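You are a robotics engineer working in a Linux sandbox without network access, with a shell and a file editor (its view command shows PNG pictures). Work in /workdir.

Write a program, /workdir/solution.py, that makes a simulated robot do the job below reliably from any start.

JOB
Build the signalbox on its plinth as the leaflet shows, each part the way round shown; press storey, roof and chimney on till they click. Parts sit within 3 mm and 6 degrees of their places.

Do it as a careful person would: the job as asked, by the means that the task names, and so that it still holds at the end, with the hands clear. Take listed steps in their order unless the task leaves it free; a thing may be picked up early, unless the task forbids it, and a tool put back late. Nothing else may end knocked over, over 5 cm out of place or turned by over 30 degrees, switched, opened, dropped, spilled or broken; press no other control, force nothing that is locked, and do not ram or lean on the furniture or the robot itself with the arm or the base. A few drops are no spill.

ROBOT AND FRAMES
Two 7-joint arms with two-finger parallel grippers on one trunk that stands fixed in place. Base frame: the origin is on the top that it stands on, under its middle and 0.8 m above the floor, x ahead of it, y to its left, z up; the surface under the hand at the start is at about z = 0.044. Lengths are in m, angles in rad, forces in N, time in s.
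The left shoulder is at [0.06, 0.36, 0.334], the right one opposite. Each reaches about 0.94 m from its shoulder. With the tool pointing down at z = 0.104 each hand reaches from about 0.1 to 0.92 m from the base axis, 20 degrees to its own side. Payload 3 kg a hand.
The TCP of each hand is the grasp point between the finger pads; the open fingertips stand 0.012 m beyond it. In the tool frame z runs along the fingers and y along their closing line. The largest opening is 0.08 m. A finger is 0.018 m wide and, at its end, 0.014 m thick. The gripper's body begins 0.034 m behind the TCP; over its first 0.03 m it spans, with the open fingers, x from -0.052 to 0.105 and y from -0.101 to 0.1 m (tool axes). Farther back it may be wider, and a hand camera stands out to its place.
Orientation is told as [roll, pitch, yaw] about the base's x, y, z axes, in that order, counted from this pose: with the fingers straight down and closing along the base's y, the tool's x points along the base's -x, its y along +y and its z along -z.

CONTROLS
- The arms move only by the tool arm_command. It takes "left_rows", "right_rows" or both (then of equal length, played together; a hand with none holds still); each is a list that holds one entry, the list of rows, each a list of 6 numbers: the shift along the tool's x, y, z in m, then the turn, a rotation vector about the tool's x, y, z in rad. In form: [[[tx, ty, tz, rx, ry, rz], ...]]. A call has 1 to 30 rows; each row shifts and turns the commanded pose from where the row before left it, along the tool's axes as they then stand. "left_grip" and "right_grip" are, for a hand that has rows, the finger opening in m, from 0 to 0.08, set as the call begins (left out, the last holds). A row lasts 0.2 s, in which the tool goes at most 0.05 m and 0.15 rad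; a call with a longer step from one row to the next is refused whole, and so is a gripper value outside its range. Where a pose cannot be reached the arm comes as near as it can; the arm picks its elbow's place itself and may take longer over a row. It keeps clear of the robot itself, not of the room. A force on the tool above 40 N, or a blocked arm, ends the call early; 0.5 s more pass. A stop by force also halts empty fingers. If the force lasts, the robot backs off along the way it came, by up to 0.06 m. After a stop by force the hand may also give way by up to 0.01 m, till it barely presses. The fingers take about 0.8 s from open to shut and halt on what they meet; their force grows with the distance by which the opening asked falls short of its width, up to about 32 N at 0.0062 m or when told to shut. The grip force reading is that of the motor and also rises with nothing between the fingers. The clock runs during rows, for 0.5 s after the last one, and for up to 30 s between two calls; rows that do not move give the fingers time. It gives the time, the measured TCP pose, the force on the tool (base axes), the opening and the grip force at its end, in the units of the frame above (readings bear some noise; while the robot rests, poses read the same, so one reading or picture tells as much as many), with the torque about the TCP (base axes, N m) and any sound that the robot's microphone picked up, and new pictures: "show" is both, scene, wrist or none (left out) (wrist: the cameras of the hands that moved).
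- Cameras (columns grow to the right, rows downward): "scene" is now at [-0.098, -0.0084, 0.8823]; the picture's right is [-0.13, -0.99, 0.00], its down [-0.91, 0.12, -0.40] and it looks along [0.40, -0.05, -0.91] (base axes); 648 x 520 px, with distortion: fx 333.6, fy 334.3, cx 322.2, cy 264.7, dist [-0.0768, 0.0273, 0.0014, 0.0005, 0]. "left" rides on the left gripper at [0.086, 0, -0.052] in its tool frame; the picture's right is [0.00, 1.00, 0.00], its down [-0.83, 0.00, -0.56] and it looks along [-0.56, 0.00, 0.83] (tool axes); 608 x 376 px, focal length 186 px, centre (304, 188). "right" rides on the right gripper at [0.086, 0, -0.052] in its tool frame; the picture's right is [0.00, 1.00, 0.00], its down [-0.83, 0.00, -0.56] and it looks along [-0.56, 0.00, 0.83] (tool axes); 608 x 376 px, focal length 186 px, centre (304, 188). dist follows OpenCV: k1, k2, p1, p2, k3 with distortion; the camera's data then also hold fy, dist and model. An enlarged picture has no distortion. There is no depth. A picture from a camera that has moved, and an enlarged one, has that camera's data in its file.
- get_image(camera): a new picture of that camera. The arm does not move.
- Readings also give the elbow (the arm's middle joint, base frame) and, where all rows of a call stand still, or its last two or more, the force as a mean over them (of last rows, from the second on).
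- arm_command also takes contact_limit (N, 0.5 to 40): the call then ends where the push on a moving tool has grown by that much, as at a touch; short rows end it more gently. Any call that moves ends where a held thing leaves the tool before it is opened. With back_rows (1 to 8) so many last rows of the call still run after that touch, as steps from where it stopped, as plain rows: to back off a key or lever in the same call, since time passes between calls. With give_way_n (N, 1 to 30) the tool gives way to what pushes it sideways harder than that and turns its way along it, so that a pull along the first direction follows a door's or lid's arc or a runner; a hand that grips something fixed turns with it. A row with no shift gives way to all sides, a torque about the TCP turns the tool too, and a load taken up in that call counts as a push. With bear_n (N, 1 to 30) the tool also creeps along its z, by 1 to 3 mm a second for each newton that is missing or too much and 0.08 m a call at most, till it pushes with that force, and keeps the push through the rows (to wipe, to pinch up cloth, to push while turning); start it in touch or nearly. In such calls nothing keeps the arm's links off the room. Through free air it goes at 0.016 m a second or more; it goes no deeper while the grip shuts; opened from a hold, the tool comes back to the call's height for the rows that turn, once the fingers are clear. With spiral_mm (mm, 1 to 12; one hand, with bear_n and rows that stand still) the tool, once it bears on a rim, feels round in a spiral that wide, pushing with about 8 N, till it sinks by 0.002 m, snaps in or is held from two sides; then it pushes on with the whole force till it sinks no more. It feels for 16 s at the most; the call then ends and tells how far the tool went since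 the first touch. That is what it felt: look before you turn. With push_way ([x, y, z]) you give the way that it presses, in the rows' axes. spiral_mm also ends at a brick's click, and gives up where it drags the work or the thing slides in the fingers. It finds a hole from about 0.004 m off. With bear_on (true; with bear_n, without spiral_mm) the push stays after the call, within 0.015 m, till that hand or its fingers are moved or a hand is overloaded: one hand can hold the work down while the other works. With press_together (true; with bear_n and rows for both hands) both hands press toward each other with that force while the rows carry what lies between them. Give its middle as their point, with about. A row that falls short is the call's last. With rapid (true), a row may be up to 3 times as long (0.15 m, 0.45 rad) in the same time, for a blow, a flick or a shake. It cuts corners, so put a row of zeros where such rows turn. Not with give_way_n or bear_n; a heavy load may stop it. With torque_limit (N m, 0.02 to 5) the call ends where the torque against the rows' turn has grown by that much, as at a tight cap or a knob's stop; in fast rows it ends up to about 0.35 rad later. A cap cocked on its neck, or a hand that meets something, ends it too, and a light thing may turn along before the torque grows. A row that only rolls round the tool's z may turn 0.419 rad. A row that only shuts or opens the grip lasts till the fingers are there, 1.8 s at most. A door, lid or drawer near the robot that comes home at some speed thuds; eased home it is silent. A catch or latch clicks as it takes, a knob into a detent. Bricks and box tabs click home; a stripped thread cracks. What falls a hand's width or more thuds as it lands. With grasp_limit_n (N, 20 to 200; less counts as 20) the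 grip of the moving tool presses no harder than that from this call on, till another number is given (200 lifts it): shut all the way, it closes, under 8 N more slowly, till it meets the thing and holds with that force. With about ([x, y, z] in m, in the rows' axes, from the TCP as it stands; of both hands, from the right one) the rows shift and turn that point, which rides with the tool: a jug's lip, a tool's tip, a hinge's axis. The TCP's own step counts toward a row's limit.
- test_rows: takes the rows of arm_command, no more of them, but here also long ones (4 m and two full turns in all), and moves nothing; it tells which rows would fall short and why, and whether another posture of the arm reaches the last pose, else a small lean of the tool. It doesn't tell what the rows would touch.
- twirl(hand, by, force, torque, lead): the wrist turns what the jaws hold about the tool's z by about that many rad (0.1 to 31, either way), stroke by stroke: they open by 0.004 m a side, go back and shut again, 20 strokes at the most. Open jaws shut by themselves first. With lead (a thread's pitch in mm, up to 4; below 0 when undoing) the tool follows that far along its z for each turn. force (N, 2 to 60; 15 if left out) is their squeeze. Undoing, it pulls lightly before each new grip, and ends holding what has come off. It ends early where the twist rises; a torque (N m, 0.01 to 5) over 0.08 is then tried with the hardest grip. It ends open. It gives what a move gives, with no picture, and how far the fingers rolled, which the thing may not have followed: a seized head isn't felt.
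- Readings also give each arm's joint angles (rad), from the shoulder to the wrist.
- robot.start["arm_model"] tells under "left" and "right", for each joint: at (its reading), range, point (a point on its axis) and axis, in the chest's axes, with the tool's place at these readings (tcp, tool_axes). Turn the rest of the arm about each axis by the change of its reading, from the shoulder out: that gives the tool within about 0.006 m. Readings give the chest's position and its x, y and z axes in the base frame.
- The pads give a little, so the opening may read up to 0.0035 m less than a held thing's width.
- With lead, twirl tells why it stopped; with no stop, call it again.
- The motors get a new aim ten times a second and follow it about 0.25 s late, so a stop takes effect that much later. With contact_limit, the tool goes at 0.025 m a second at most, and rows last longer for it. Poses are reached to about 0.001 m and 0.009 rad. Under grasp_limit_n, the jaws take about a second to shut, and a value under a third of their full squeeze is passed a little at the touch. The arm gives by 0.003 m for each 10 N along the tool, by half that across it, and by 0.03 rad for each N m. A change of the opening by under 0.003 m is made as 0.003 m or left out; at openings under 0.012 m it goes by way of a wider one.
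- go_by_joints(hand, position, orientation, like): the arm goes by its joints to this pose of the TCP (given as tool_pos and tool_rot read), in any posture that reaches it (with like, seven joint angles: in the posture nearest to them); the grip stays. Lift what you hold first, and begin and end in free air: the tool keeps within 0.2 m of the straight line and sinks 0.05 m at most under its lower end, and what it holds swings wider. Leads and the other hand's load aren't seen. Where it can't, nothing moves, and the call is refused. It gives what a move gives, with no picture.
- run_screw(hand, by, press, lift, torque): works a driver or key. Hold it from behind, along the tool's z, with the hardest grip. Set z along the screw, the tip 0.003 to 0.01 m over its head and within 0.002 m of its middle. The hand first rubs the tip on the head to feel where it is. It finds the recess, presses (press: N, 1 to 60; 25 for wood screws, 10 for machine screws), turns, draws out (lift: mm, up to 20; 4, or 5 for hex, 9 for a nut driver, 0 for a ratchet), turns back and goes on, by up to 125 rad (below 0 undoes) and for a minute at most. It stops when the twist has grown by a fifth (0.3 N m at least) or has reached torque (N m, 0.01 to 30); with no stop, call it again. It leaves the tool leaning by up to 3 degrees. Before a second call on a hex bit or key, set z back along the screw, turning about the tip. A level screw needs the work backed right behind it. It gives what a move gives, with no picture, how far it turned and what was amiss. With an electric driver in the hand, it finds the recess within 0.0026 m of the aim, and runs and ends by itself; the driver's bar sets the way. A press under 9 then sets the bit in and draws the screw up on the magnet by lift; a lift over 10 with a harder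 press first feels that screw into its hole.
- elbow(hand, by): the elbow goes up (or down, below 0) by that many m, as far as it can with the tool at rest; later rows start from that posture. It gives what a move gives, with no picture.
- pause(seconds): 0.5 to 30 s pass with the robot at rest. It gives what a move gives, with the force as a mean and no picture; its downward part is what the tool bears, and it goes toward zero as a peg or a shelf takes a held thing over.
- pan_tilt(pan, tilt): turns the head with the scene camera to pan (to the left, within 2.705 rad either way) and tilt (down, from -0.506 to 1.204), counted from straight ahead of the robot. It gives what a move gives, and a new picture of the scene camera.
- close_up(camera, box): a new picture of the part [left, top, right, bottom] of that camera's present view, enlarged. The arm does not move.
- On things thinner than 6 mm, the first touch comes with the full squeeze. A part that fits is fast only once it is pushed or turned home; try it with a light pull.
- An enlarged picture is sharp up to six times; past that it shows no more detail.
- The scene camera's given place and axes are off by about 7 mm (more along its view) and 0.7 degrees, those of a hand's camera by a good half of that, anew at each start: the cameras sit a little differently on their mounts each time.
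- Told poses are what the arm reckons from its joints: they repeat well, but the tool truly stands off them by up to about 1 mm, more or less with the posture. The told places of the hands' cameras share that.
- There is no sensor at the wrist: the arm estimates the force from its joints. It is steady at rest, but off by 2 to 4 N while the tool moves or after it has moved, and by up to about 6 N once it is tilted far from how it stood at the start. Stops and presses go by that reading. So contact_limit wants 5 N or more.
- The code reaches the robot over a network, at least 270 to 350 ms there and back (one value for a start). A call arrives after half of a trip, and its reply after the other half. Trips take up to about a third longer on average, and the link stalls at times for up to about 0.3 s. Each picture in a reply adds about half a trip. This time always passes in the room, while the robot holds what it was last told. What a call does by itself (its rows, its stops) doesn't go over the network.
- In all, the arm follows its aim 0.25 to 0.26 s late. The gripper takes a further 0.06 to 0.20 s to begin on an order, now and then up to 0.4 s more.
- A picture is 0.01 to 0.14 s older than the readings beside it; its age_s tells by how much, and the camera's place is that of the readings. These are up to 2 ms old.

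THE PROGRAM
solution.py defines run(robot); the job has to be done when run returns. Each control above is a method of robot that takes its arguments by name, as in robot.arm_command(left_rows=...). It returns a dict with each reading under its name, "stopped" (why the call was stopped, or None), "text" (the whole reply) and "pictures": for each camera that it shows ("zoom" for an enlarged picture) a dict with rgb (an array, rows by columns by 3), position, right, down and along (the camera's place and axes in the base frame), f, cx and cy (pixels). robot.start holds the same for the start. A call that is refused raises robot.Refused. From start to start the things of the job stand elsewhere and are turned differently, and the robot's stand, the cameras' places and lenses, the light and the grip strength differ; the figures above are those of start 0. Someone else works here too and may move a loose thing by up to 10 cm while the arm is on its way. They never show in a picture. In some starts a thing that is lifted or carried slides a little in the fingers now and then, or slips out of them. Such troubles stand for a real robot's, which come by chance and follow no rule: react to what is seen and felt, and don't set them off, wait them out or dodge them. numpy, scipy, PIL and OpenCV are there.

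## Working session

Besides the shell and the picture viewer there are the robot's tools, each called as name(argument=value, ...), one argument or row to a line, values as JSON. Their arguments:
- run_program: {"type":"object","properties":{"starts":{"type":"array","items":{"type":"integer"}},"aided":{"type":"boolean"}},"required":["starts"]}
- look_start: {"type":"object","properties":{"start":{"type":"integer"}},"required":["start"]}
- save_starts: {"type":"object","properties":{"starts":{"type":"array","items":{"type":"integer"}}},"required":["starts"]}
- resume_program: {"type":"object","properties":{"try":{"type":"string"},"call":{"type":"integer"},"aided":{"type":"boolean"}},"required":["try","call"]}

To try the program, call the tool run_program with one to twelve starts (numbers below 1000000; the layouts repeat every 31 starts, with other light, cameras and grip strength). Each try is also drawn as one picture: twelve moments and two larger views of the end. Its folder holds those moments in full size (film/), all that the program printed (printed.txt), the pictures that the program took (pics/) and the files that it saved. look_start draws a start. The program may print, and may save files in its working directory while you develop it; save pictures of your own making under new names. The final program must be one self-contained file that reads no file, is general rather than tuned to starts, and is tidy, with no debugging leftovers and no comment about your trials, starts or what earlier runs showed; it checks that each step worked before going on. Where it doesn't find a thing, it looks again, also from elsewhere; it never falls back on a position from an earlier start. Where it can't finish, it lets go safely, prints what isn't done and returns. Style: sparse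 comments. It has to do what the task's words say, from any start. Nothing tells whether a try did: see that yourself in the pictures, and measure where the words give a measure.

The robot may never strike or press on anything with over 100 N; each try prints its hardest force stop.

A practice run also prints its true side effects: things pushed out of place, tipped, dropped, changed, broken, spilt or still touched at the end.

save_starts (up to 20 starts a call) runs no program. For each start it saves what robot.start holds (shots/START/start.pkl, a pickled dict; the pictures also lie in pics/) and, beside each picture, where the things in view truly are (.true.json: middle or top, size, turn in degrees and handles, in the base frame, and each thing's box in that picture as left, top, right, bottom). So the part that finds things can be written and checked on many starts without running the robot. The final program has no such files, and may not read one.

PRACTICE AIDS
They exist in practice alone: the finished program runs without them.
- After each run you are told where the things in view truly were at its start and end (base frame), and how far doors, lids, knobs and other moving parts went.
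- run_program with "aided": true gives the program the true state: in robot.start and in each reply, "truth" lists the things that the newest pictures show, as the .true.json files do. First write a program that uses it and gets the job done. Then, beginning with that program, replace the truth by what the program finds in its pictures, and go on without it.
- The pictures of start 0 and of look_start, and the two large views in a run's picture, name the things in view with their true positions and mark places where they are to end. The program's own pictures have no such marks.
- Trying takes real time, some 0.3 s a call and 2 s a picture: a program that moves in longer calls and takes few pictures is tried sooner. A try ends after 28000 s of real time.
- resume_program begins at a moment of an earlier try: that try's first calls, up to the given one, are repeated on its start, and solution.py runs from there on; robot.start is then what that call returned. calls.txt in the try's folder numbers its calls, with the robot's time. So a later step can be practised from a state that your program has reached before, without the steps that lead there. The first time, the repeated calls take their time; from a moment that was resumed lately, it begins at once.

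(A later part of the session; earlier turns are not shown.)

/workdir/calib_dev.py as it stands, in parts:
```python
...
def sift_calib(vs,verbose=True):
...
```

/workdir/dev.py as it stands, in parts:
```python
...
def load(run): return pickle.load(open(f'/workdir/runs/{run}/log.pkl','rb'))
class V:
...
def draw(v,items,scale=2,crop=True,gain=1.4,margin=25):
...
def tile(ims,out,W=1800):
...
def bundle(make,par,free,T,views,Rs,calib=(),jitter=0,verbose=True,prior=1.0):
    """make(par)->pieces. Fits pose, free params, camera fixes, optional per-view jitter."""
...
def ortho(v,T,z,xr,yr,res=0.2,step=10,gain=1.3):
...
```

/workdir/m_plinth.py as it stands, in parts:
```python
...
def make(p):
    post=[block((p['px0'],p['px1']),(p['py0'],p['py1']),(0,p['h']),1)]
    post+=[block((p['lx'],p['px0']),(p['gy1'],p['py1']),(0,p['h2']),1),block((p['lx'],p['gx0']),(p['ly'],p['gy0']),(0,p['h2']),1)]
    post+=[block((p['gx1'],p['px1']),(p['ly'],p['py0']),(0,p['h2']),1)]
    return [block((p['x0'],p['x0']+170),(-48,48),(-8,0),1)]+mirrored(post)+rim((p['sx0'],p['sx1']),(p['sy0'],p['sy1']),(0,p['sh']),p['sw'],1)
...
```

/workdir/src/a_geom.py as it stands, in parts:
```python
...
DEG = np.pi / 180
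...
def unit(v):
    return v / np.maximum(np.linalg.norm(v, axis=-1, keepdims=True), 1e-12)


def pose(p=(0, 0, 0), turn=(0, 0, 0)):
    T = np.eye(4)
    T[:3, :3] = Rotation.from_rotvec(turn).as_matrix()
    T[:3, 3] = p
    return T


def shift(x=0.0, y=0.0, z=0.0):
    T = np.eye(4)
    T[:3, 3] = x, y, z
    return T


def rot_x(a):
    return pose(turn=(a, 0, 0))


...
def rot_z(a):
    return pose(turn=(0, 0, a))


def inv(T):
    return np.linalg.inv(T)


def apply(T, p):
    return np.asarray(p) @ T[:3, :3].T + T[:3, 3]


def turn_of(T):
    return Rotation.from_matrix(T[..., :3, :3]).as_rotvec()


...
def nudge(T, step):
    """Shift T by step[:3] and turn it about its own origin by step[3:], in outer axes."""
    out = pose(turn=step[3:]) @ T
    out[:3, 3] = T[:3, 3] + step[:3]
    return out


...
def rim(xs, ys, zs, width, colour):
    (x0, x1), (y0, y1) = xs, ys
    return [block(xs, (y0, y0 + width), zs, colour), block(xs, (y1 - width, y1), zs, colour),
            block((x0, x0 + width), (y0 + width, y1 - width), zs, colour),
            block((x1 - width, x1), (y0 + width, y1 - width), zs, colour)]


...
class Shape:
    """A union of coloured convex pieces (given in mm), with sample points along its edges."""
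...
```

View /workdir/v/a.png

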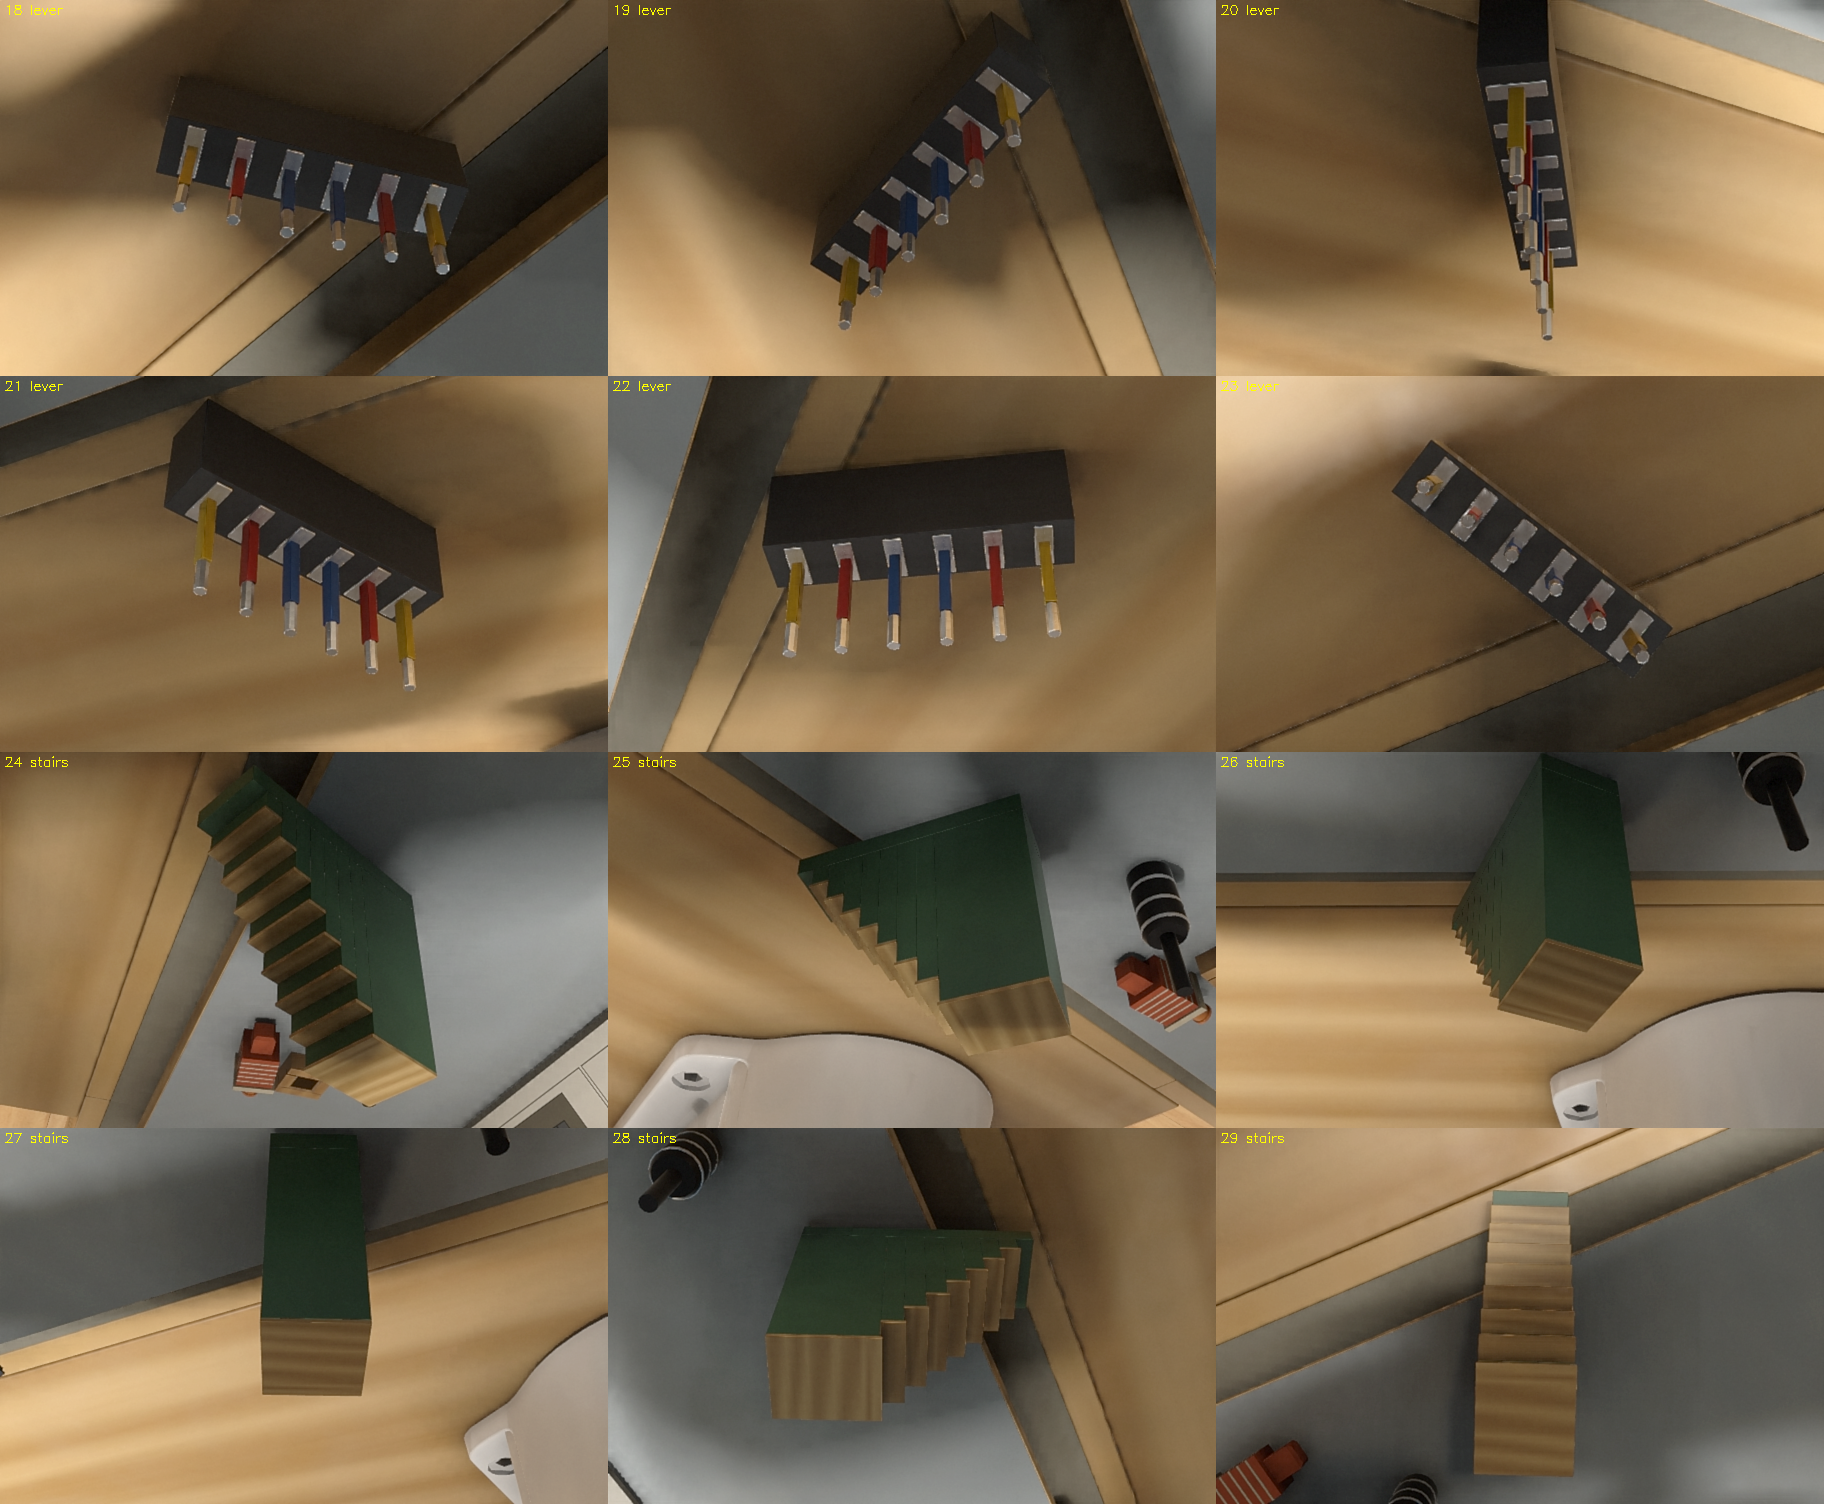

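View /workdir/v/b.png

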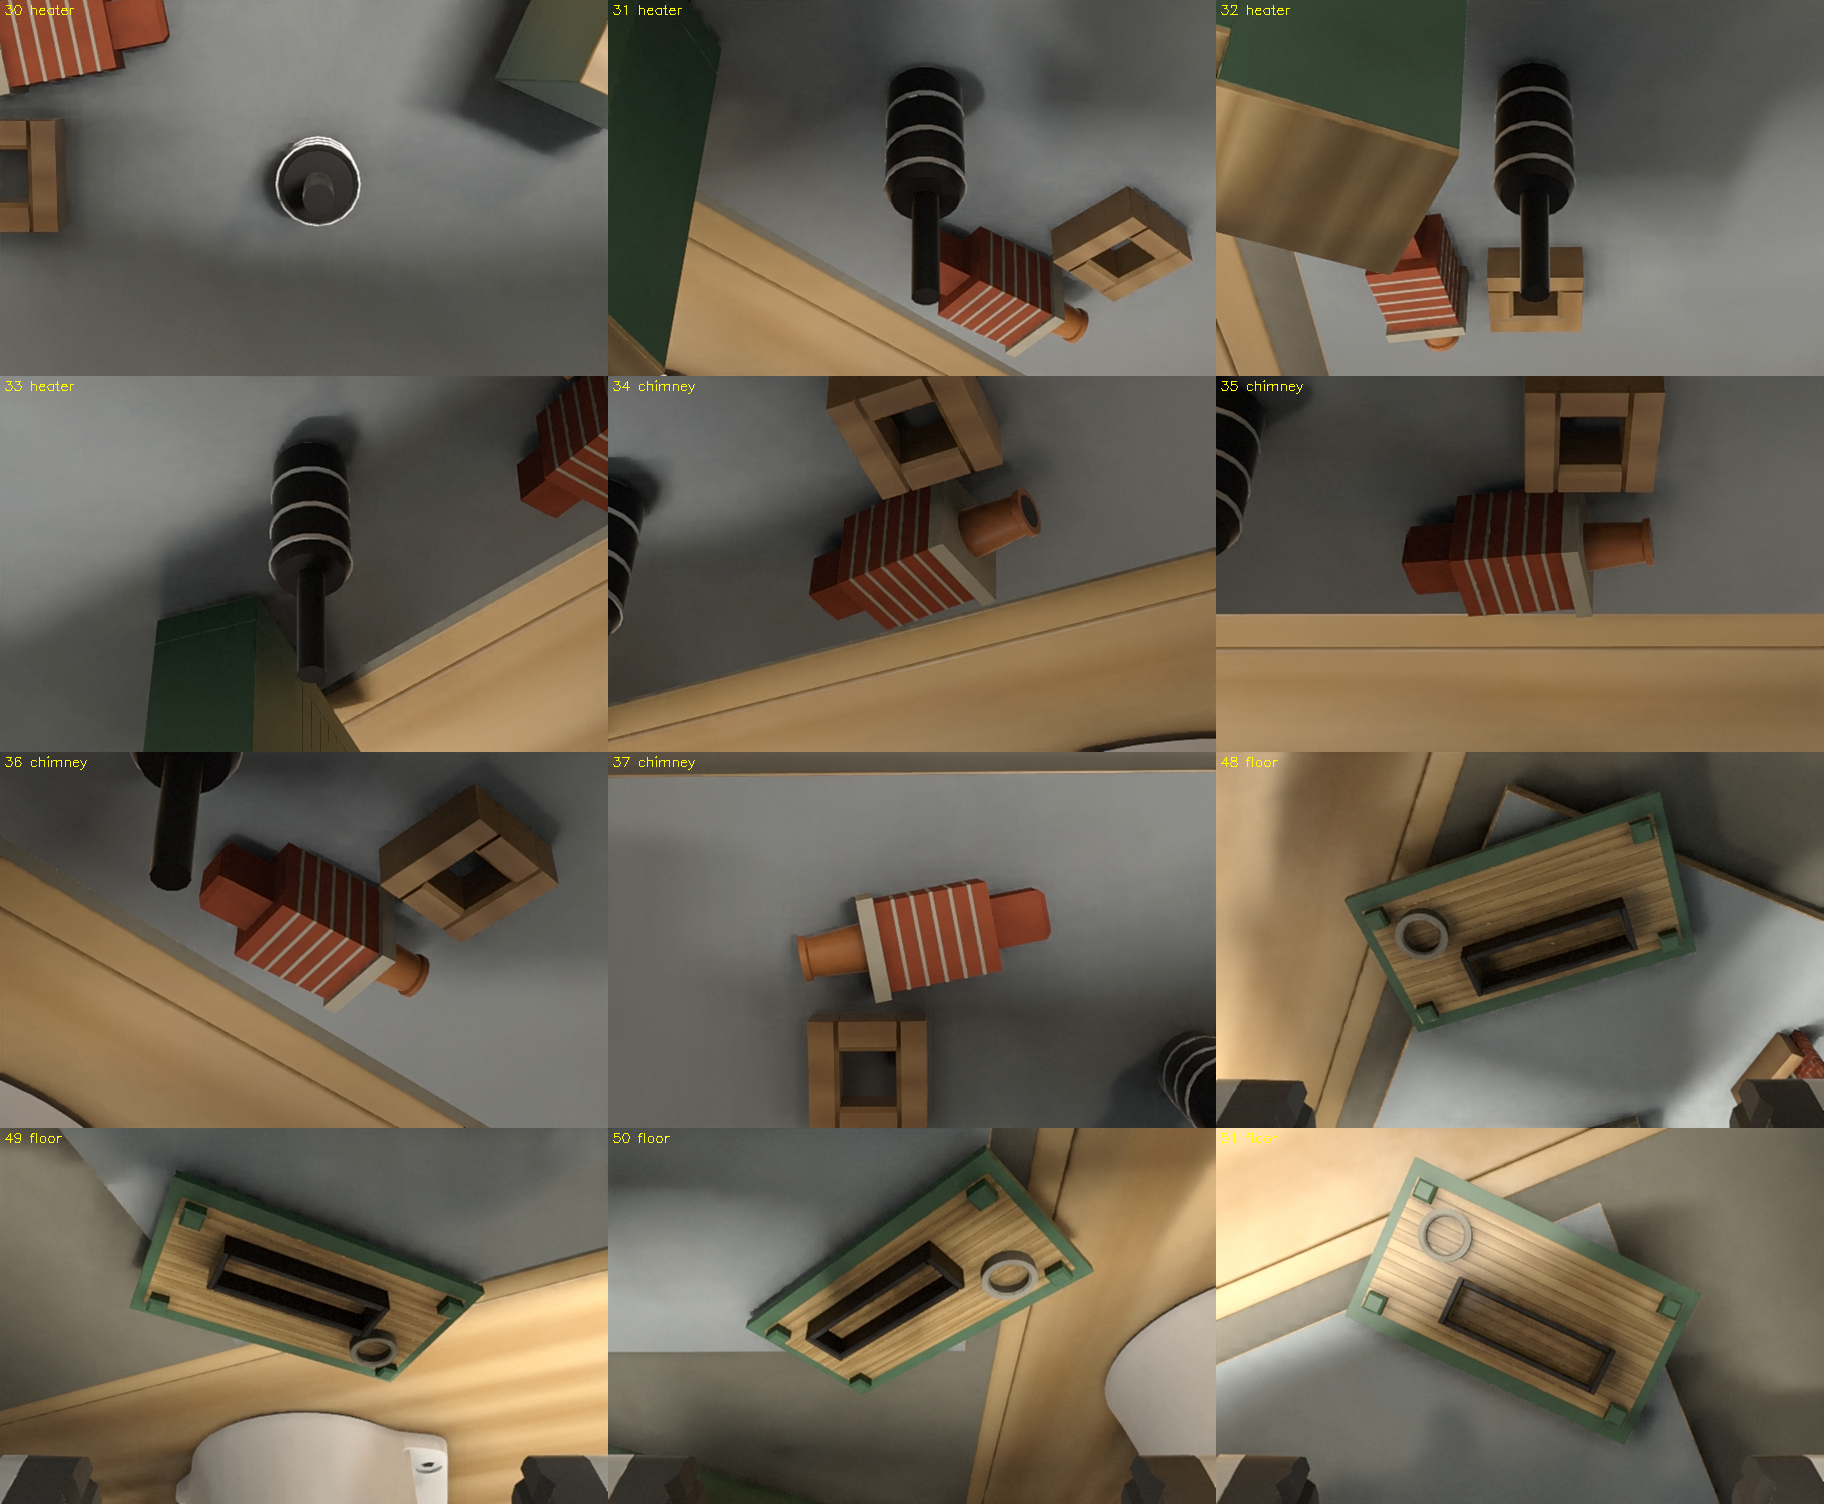

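```bash
cd /workdir
cat > cal19.py <<'E'
from dev import *
import m_plinth
from calib_dev import sift_calib
L=load('008_start19')
PL=dict(x0=-73,px0=49,px1=58,py0=23,py1=32,h=60,h2=59.4,lx=46,ly=20,gy1=28.4,gy0=23.6,gx1=54.4,gx0=49.6,sx0=59.6,sx1=87.7,sy0=-41,sy1=31.2,sh=4.5,sw=2.75)
FIX={}
for hand,idx,all_ in (('left',range(0,5),range(0,43)),('right',range(43,48),range(43,53))):
    vs=[V(L[i]) for i in idx]
    x=sift_calib([V(L[i]) for i in list(all_)[:18]])
    for v in vs: v.fix=pose(x[:3],x[3:])
    T=shift(0.4293,0.0792,0.024)@rot_z(-np.pi/2)
    T,p=bundle(m_plinth.make,PL,[],T,vs,[4,3,3,2,2,1.5,1,1],calib=[hand],jitter=0.0002)
    FIX[hand]=vs[0].fix;print(hand,vs[0].fix[:3,3]*1e3,turn_of(vs[0].fix)/DEG)
pickle.dump(FIX,open('fix19.pkl','wb'))
E
python3 cal19.py
```

```text
593 matches; inl 0.47048903878583476 med 1.4133882127826383 fix mm [-0.864 -0.31   4.497] deg [-0.459 -0.361  0.231] jit 0.4965951631831516
inl 0.7937745177588342 med 0.27542144787976003 T [429.478  80.654  23.458] [ -0.145  -0.025 -89.82 ]
{}
left [-0.535 -0.641  4.649] [-0.481 -0.389  0.071]
139 matches; inl 0.33093525179856115 med 4.247720944356339 fix mm [ -2.639   3.114 -27.728] deg [-0.688  0.541 -0.458] jit 0.17813668000373842
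inl 0.28002474790534876 med 0.7856888349440405 T [429.621  79.466  21.69 ] [ -0.448   0.105 -90.758]
{}
right [  3.989   1.102 -23.794] [-0.919 -0.739  0.218]
```

```bash
cd /workdir && cat > cal19.py <<'E'
from dev import *
import m_plinth
L=load('008_start19')
PL=dict(x0=-73,px0=49,px1=58,py0=23,py1=32,h=60,h2=59.4,lx=46,ly=20,gy1=28.4,gy0=23.6,gx1=54.4,gx0=49.6,sx0=59.6,sx1=87.7,sy0=-41,sy1=31.2,sh=4.5,sw=2.75)
FIX={}
for hand,idx in (('left',range(0,5)),('right',range(43,48))):
    vs=[V(L[i]) for i in idx]
    T=shift(0.4293,0.0792,0.024)@rot_z(-np.pi/2)
    T,p=bundle(m_plinth.make,PL,[],T,vs,[6,6,5,5,4,4,3,3,2,2,1.5,1,1],calib=[hand],jitter=0.0002)
    FIX[hand]=vs[0].fix;print(hand,vs[0].fix[:3,3]*1e3,turn_of(vs[0].fix)/DEG)
pickle.dump(FIX,open('fix19.pkl','wb'))
tile([draw(v,[(Shape(m_plinth.make(PL),2),T)],1.5) for v in vs],'v/a.png')
E
python3 cal19.py
```

```text
inl 0.7092447409893148 med 0.3020726367558297 T [429.427  80.864  19.305] [ -0.136  -0.028 -89.873]
{}
left [-0.161 -3.934  7.516] [-0.489 -0.428  0.113]
inl 0.6821372804813689 med 0.34198281988357715 T [429.271  79.934  17.896] [ -0.117   0.013 -88.754]
{}
right [-4.564  0.051  4.917] [-0.175  1.022 -0.879]
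```

View /workdir/v/a.png

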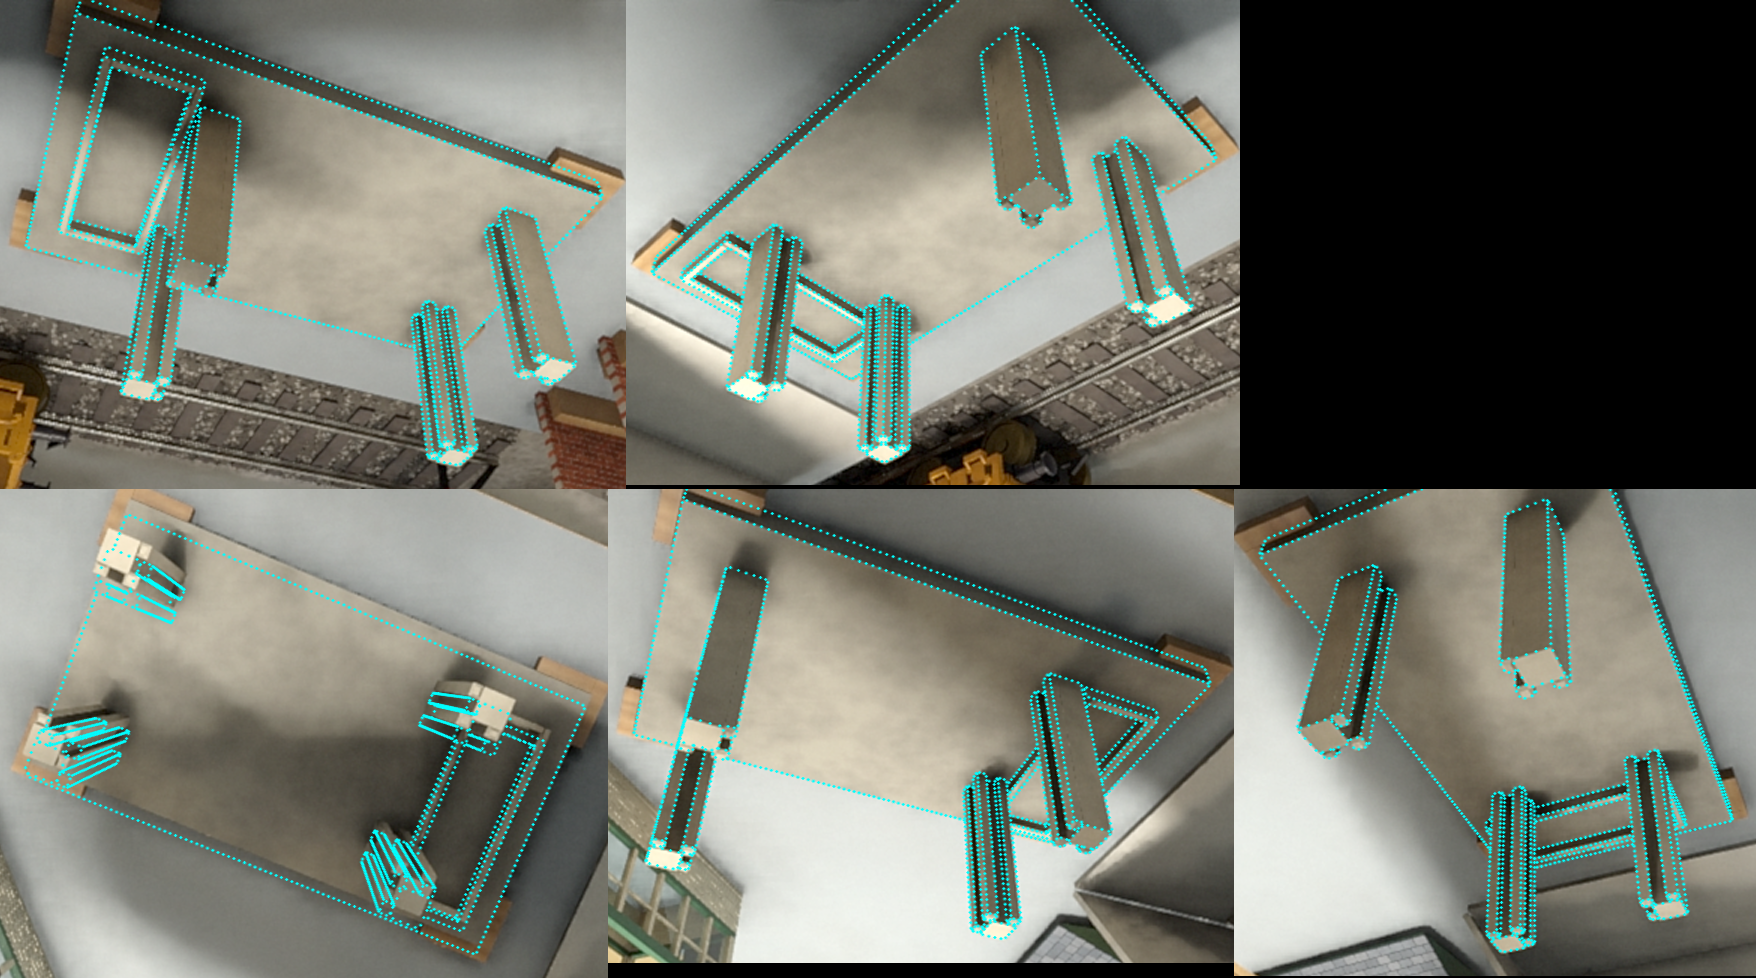

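```bash
cd /workdir && cat > cal19.py <<'E'
from dev import *
import m_plinth
from scipy.optimize import least_squares
L=load('008_start19')
PL=dict(x0=-73,px0=49,px1=58,py0=23,py1=32,h=60,h2=59.4,lx=46,ly=20,gy1=28.4,gy0=23.6,gx1=54.4,gx0=49.6,sx0=59.6,sx1=87.7,sy0=-41,sy1=31.2,sh=4.5,sw=2.75)
FIX={}
for hand,idx in (('left',range(0,5)),('right',range(43,48))):
    vs=[V(L[i]) for i in idx]
    T0=shift(0.4293,0.080,0.024)@rot_z(-np.pi/2)
    Ts=[bundle(m_plinth.make,PL,[],T0,[v],[7,6,6,5,5,4,4,3,3,2,2,1.5,1,1])[0] for v in vs]
    pts=np.array([[-.05,-.03,0],[.09,-.04,0],[.05,.03,.06],[-.05,.03,.06]])
    def res(x):
        T=nudge(T0,x[:6]);F=pose(x[6:9],x[9:])
        return np.concatenate([(apply(inv(v.told@F)@T,pts)-apply(inv(v.told)@t,pts)).ravel() for v,t in zip(vs,Ts)]+[x[6:9]*0.03])*1e3
    s=least_squares(res,np.zeros(12),loss='cauchy',f_scale=0.5,x_scale=1e-3);x=s.x;print(np.abs(s.fun[:-3]).reshape(5,-1).max(1))
    for v in vs: v.fix=pose(x[6:9],x[9:])
    T,p=bundle(m_plinth.make,PL,[],nudge(T0,x[:6]),vs,[2,2,1.5,1,1],calib=[hand],jitter=0.0002)
    FIX[hand]=vs[0].fix;print(hand,vs[0].fix[:3,3]*1e3,turn_of(vs[0].fix)/DEG)
pickle.dump(FIX,open('fix19.pkl','wb'))
E
python3 cal19.py | grep -v '^{}'
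```

```text
inl 0.8045088074760365 med 0.2519516046070116 T [427.493  85.754  25.364] [ -0.457   0.427 -89.453]
inl 0.7305659255463883 med 0.2872246362733639 T [433.292  83.924  25.685] [  0.255   0.333 -89.469]
inl 0.8114234864942812 med 0.3089043968028835 T [434.564  80.253  25.908] [  0.448  -0.032 -89.432]
inl 0.8334331420490696 med 0.22738851451100534 T [432.24   79.282  27.977] [  0.472  -0.152 -89.725]
inl 0.7950713417208236 med 0.2679937758020462 T [424.495  80.95   25.189] [ -0.588   0.027 -89.555]
[0.499 0.165 0.416 0.052 0.453]
inl 0.7939120372071063 med 0.2750728020081502 T [429.478  80.654  23.458] [ -0.146  -0.025 -89.821]
left [-0.533 -0.642  4.649] [-0.481 -0.39   0.072]
inl 0.8059073044702565 med 0.27634445629362314 T [425.677  78.338  20.424] [ -0.185  -0.044 -90.155]
inl 0.7903463549483426 med 0.28797648952227745 T [426.46   83.315  20.355] [ -0.374   0.155 -90.032]
inl 0.3762070603428943 med 0.7566050525539675 T [431.815  81.887  24.508] [  0.658   0.356 -89.928]
inl 0.4492225462812418 med 0.6929238158133253 T [430.993  80.414  20.516] [  1.835   0.444 -88.755]
inl 0.6855797172890179 med 0.31285168746883013 T [431.572  83.745  20.971] [ -0.003   0.2   -90.15 ]
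[0.403 0.32  1.741 4.043 0.724]
inl 0.6850579103523221 med 0.33708925352577385 T [429.522  80.01   20.265] [ -0.094   0.01  -90.004]
right [-0.489  1.606  3.414] [-0.2    0.091 -0.054]
```

```bash
cd /workdir && cat > m19.py <<'E'
from dev import *
L=load('008_start19');FIX=pickle.load(open('fix19.pkl','rb'));TR=L[-1]['truth']
def views(tag):
    out=[]
    for l in L:
        if l['tag']==tag: v=V(l);v.fix=FIX[v.hand];out.append(v)
    return out
def P0(n): t=TR[n];return shift(t['centre'][0],t['centre'][1]+0.0005,t['foot_top_z'][0]-0.0005)@rot_z(t['yaw']*DEG)
FRONT=rot_x(np.pi/2);BACK=rot_z(np.pi)@FRONT;RIGHT=rot_z(np.pi/2)@FRONT;LEFT=rot_z(-np.pi/2)@FRONT
def facing(vs,T):
    return sorted(vs,key=lambda v:-unit(v.T[:3,3]-T[:3,3])@T[:3,2])
E
cat > t.py <<'E'
from m19 import *
vs=views('storey');T=P0('glazed storey')
def make(p):
    X,Y,H=p['X'],p['Y'],p['H']
    return rim((-X,X),(-Y,Y),(p['z1'],H),p['w'],2)+rim((-p['X0'],p['X0']),(-p['Y0'],p['Y0']),(0,p['z0']),p['w0'],1)
par=dict(X=56,Y=29,H=56,z1=51,w=4,X0=56,Y0=29,z0=22,w0=3)
T,p=bundle(make,par,[],T,vs,[3,2,2,1.5,1])
T,p=bundle(make,par,list(par),T,vs,[2,2,1.5,1,1,1],jitter=0.0003)
pickle.dump(T,open('/tmp/Ts.pkl','wb'))
ims=[]
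for F,d,w in ((FRONT,29,64),(BACK,29,64),(RIGHT,56,36),(LEFT,56,36)):
    ims.append(ortho(facing(vs,T@F)[0],T@F,d,(-w,w),(-6,62),0.15,10,1.6))
ims.append(ortho(vs[0],T,56,(-64,64),(-36,36),0.15))
tile(ims,'v/a.png')
E
python3 t.py
```

```text
inl 0.49390952265744875 med 0.808468471363047 T [300.416 151.565  13.615] [  -0.021    0.036 -136.915]
{}
inl 0.7957774259562015 med 0.16785398857942121 T [300.389 151.638  13.822] [  -0.1     -0.023 -136.916]
{'X': 55.98, 'Y': 28.97, 'H': 55.7, 'z1': 50.91, 'w': 2.93, 'X0': 56.03, 'Y0': 28.95, 'z0': 21.09, 'w0': 3.05}
```

View /workdir/v/a.png

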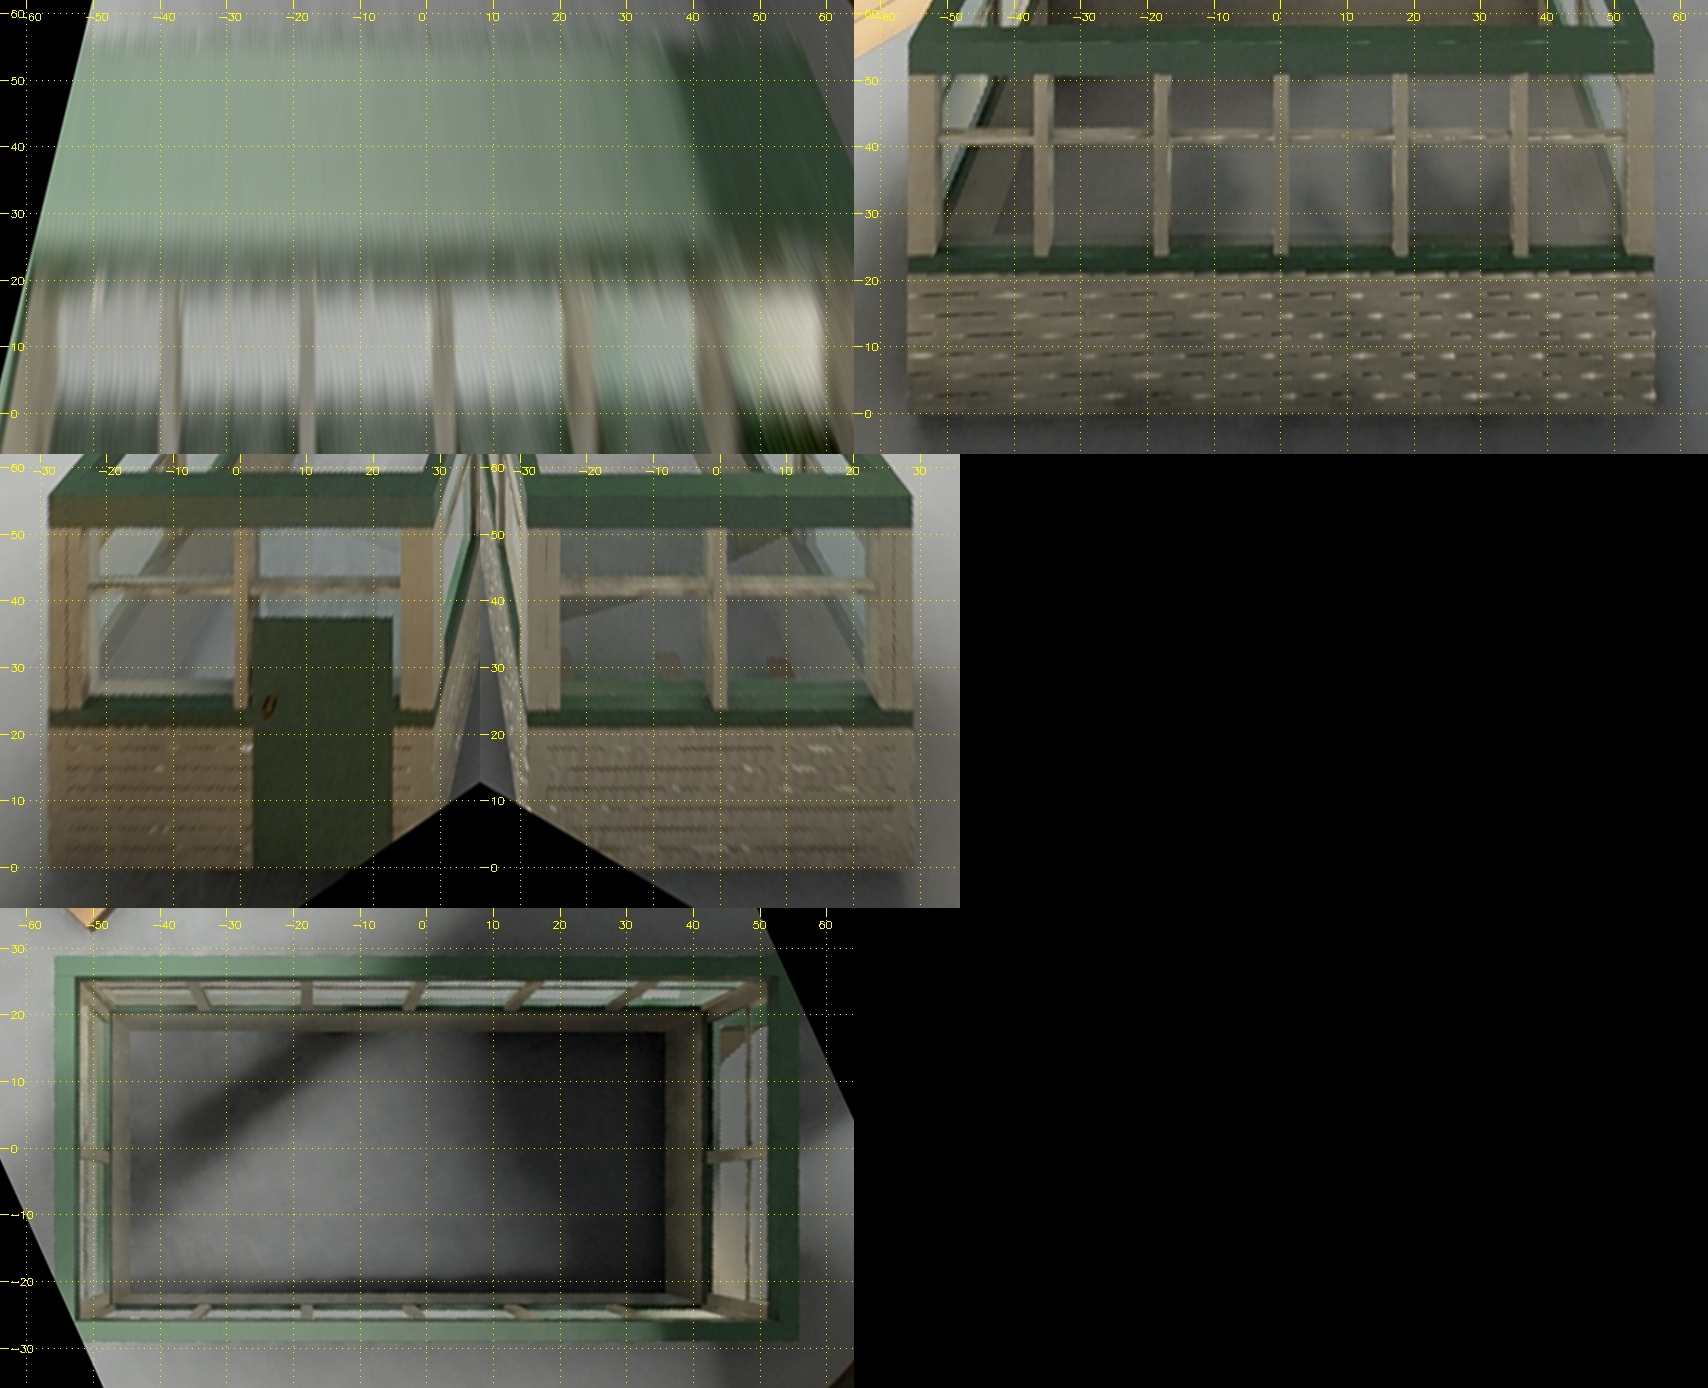

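```bash
cd /workdir && cat > t.py <<'E'
from m19 import *
import json
ims=[]
L6=load('006_start1');vs=[V1(l) for l in L6[35:41]]
tr={t['name']:t for t in json.load(open('shots/1/pics/000_scene.true.json'))} if os.path.exists('shots/1/pics/000_scene.true.json') else None
print(os.listdir('shots/1'),os.listdir('shots/1/pics') if os.path.exists('shots/1/pics') else '')
t=tr['glazed storey'];print(t)
T=shift(t['centre'][0],t['centre'][1],t['foot_top_z'][0])@rot_z(t['yaw']*DEG)
mk=lambda p:rim((-56,56),(-29,29),(51,56),3,2)+rim((-56,56),(-29,29),(0,21),3,1)
T,p=bundle(mk,{},[],T,vs,[3,2,2,1.5,1])
ims.append(ortho(facing(vs,T@FRONT)[0],T@FRONT,29,(-64,64),(-6,62),0.15,10,1.6))
vs=views('roof');T=P0('slate roof')
def make(p):
    X,Y=p['X'],p['Y']
    body=np.array([(x,y,z) for x in (-X,X) for y,z in ((-Y,p['z0']),(Y,p['z0']),(Y,p['z1']),(-Y,p['z1']),(0,p['zr']))],float)
    c=p['c'];return [(body,1)]+rim((c-p['s'],c+p['s']),(-p['s'],p['s']),(18,p['H']),p['w'],2)
par=dict(X=62,Y=35,z0=5,z1=7,zr=27,c=-34,s=8.5,H=34,w=4)
T,p=bundle(make,par,[],T,vs,[3,2,2])
T,p=bundle(make,par,['z1','zr','c','s','w'],T,vs,[4,4,3,3,2,2,1.5,1,1,1],jitter=0.0003)
T,p=bundle(make,p,list(par),T,vs,[1,1,1],jitter=0.0003)
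sh=Shape(make(p),2)
ims.append(ortho(vs[2],T,p['H'],(-50,-16),(-17,17),0.075,2))
ims+=[draw(v,[(sh,T)],1.5,gain=1.7) for v in vs[:2]+vs[4:]]
tile(ims,'v/a.png')
E
python3 t.py
```

```text
Traceback (most recent call last):
  File "/workdir/t.py", line 5, in <module>
    tr={t['name']:t for t in json.load(open('shots/1/pics/000_scene.true.json'))} if os.path.exists('shots/1/pics/000_scene.true.json') else None
        ~^^^^^^^^
TypeError: string indices must be integers, not 'str'
```

View /workdir/v/a.png

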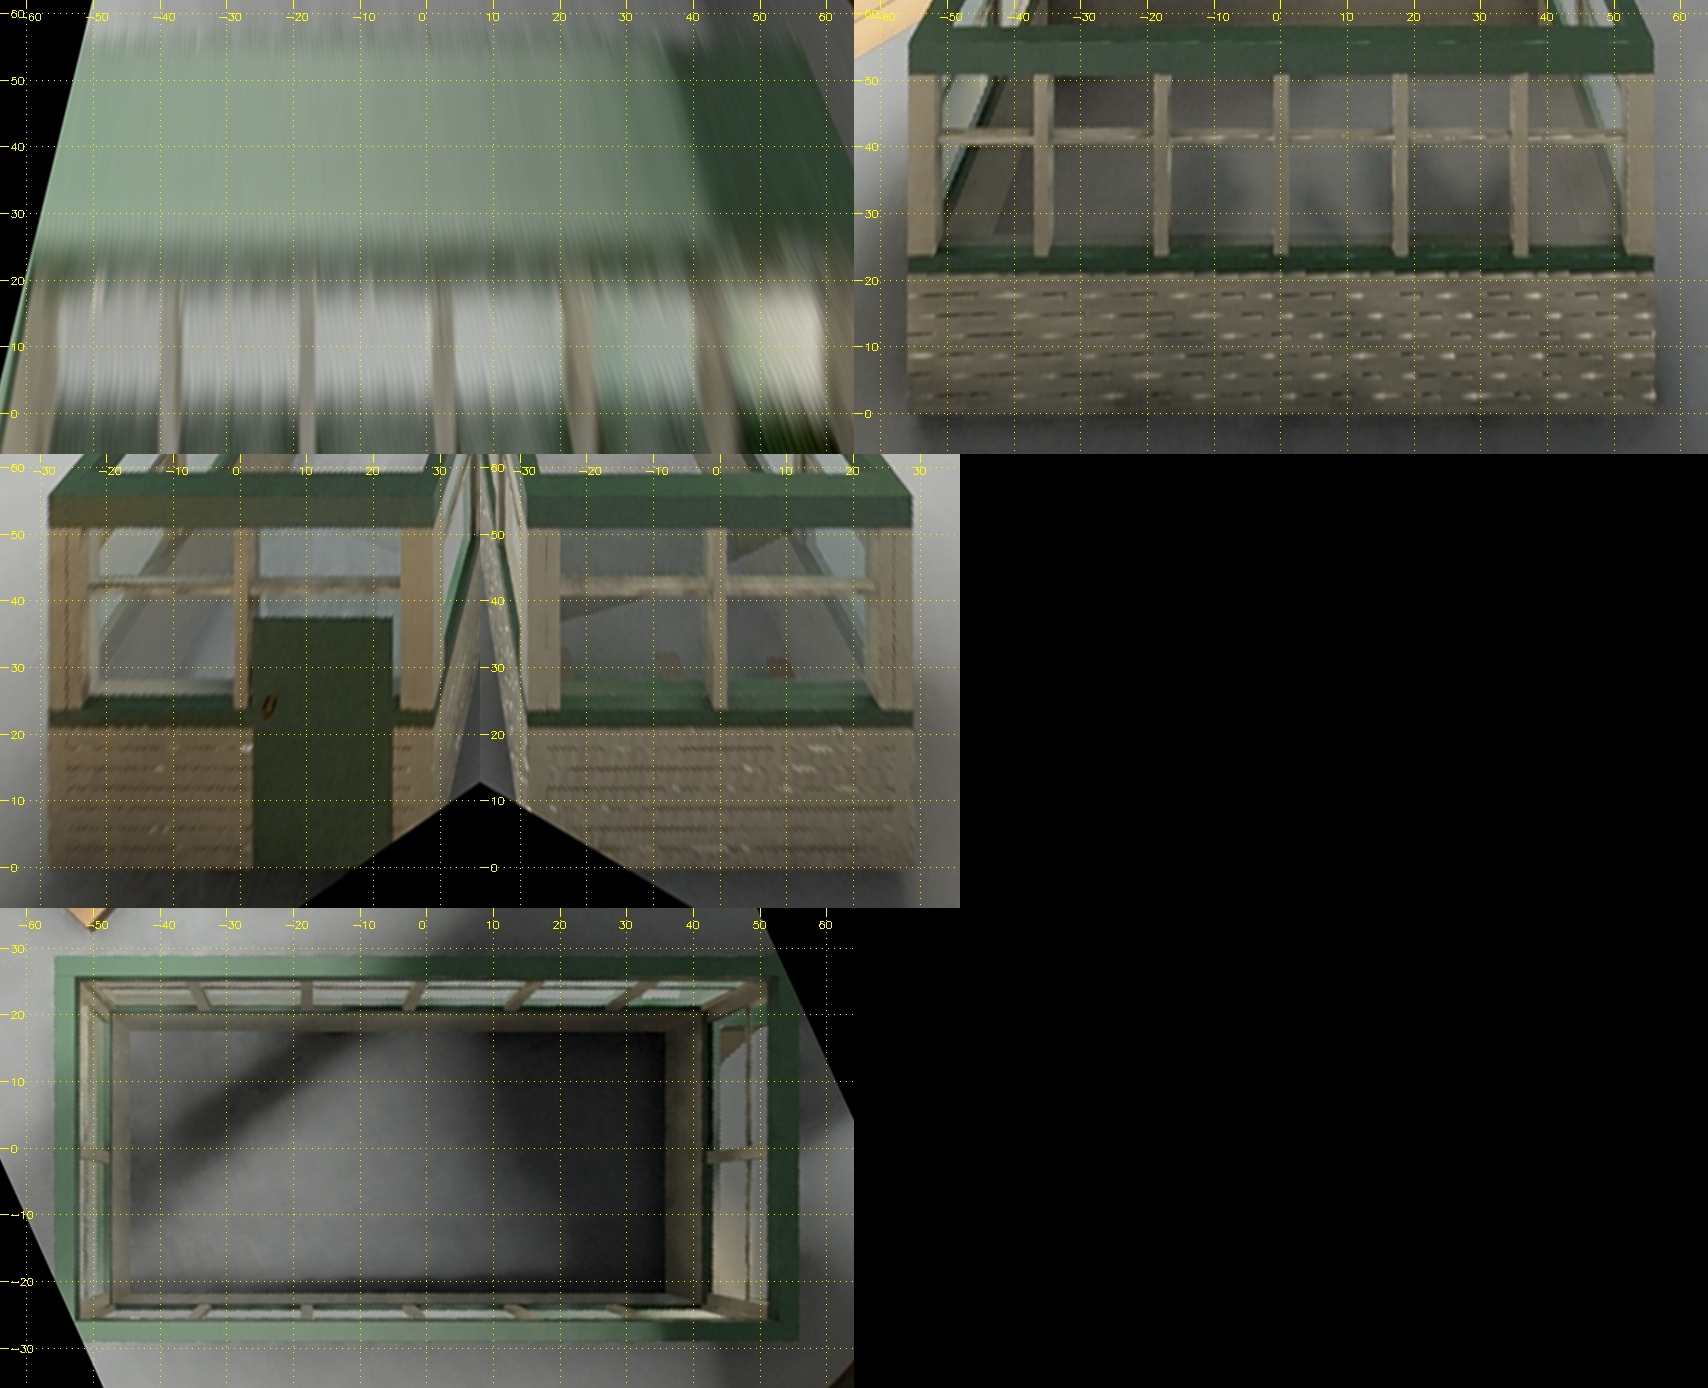

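```bash
cd /workdir && cat summ.py; cat >> dev.py <<'E'
def truth(S):
    import json,glob
    out={}
    for f in sorted(glob.glob(f'/workdir/shots/{S}/pics/*.true.json')):
        d=json.load(open(f))
        for t in (d['things'] if isinstance(d,dict) else d):
            if 'size' in t: out[t['name']]=t
    return out
E
python3 - <<'E'
import json;d=json.load(open('/workdir/shots/1/pics/000_scene.true.json'));print(d.keys())
E
sed -i "s/^tr={t.*/tr=truth(1)/; /os.listdir/d" t.py; python3 t.py
```

```text
import json,pickle,glob,collections,os
import numpy as np
rows=collections.defaultdict(list)
for s in range(31):
    if not os.path.exists(f'shots/{s}'): continue
    d=pickle.load(open(f'shots/{s}/start.pkl','rb'))
    p=d['pictures']['scene']
    print(s,p['position'],p['along'],p['f'],p['rgb'].shape,d.get('head pan, tilt'),d['left_tool_pos'],d['right_tool_pos'],d['pictures']['left']['f'],d['pictures']['left']['rgb'].shape)
    for t in json.load(open(f'shots/{s}/pics/000_scene.true.json'))['things']:
        if 'size' in t: rows[t['name']].append((s,t['centre'],t['size'],t['yaw'],t['tilt'],t['foot_top_z']))
for k,v in rows.items():
    print(k)
    for r in v: print('  ',*r)
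dict_keys(['time_s', 'things'])
{'name': 'glazed storey', 'centre': [0.16, 0.036, 0.028], 'size': [0.112, 0.058, 0.056], 'yaw': -81.0, 'tilt': 0, 'foot_top_z': [0.0, 0.056], 'box': [191, 393, 265, 444]}
inl 0.8018543289019584 med 0.26806520851611537 T [160.214  34.562   0.239] [ -0.123  -0.146 -80.415]
{}
inl 0.39682199184304323 med 1.2106247073994918 T [260.656 -93.636  14.142] [  -0.528   -0.063 -175.004]
{}
inl 0.7453054594687045 med 0.33318969328813003 T [260.443 -93.513  17.523] [  -0.142   -0.11  -175.081]
{'z1': 5.33, 'zr': 22.01, 'c': -33.76, 's': 9.0, 'w': 4.43}
inl 0.7764122352333056 med 0.18057995225721135 T [260.588 -93.338  15.238] [  -0.092   -0.083 -175.092]
{'X': 62.93, 'Y': 35.66, 'z0': 5.51, 'z1': 5.51, 'zr': 22.38, 'c': -34.23, 's': 8.98, 'H': 34.05, 'w': 4.14}
```

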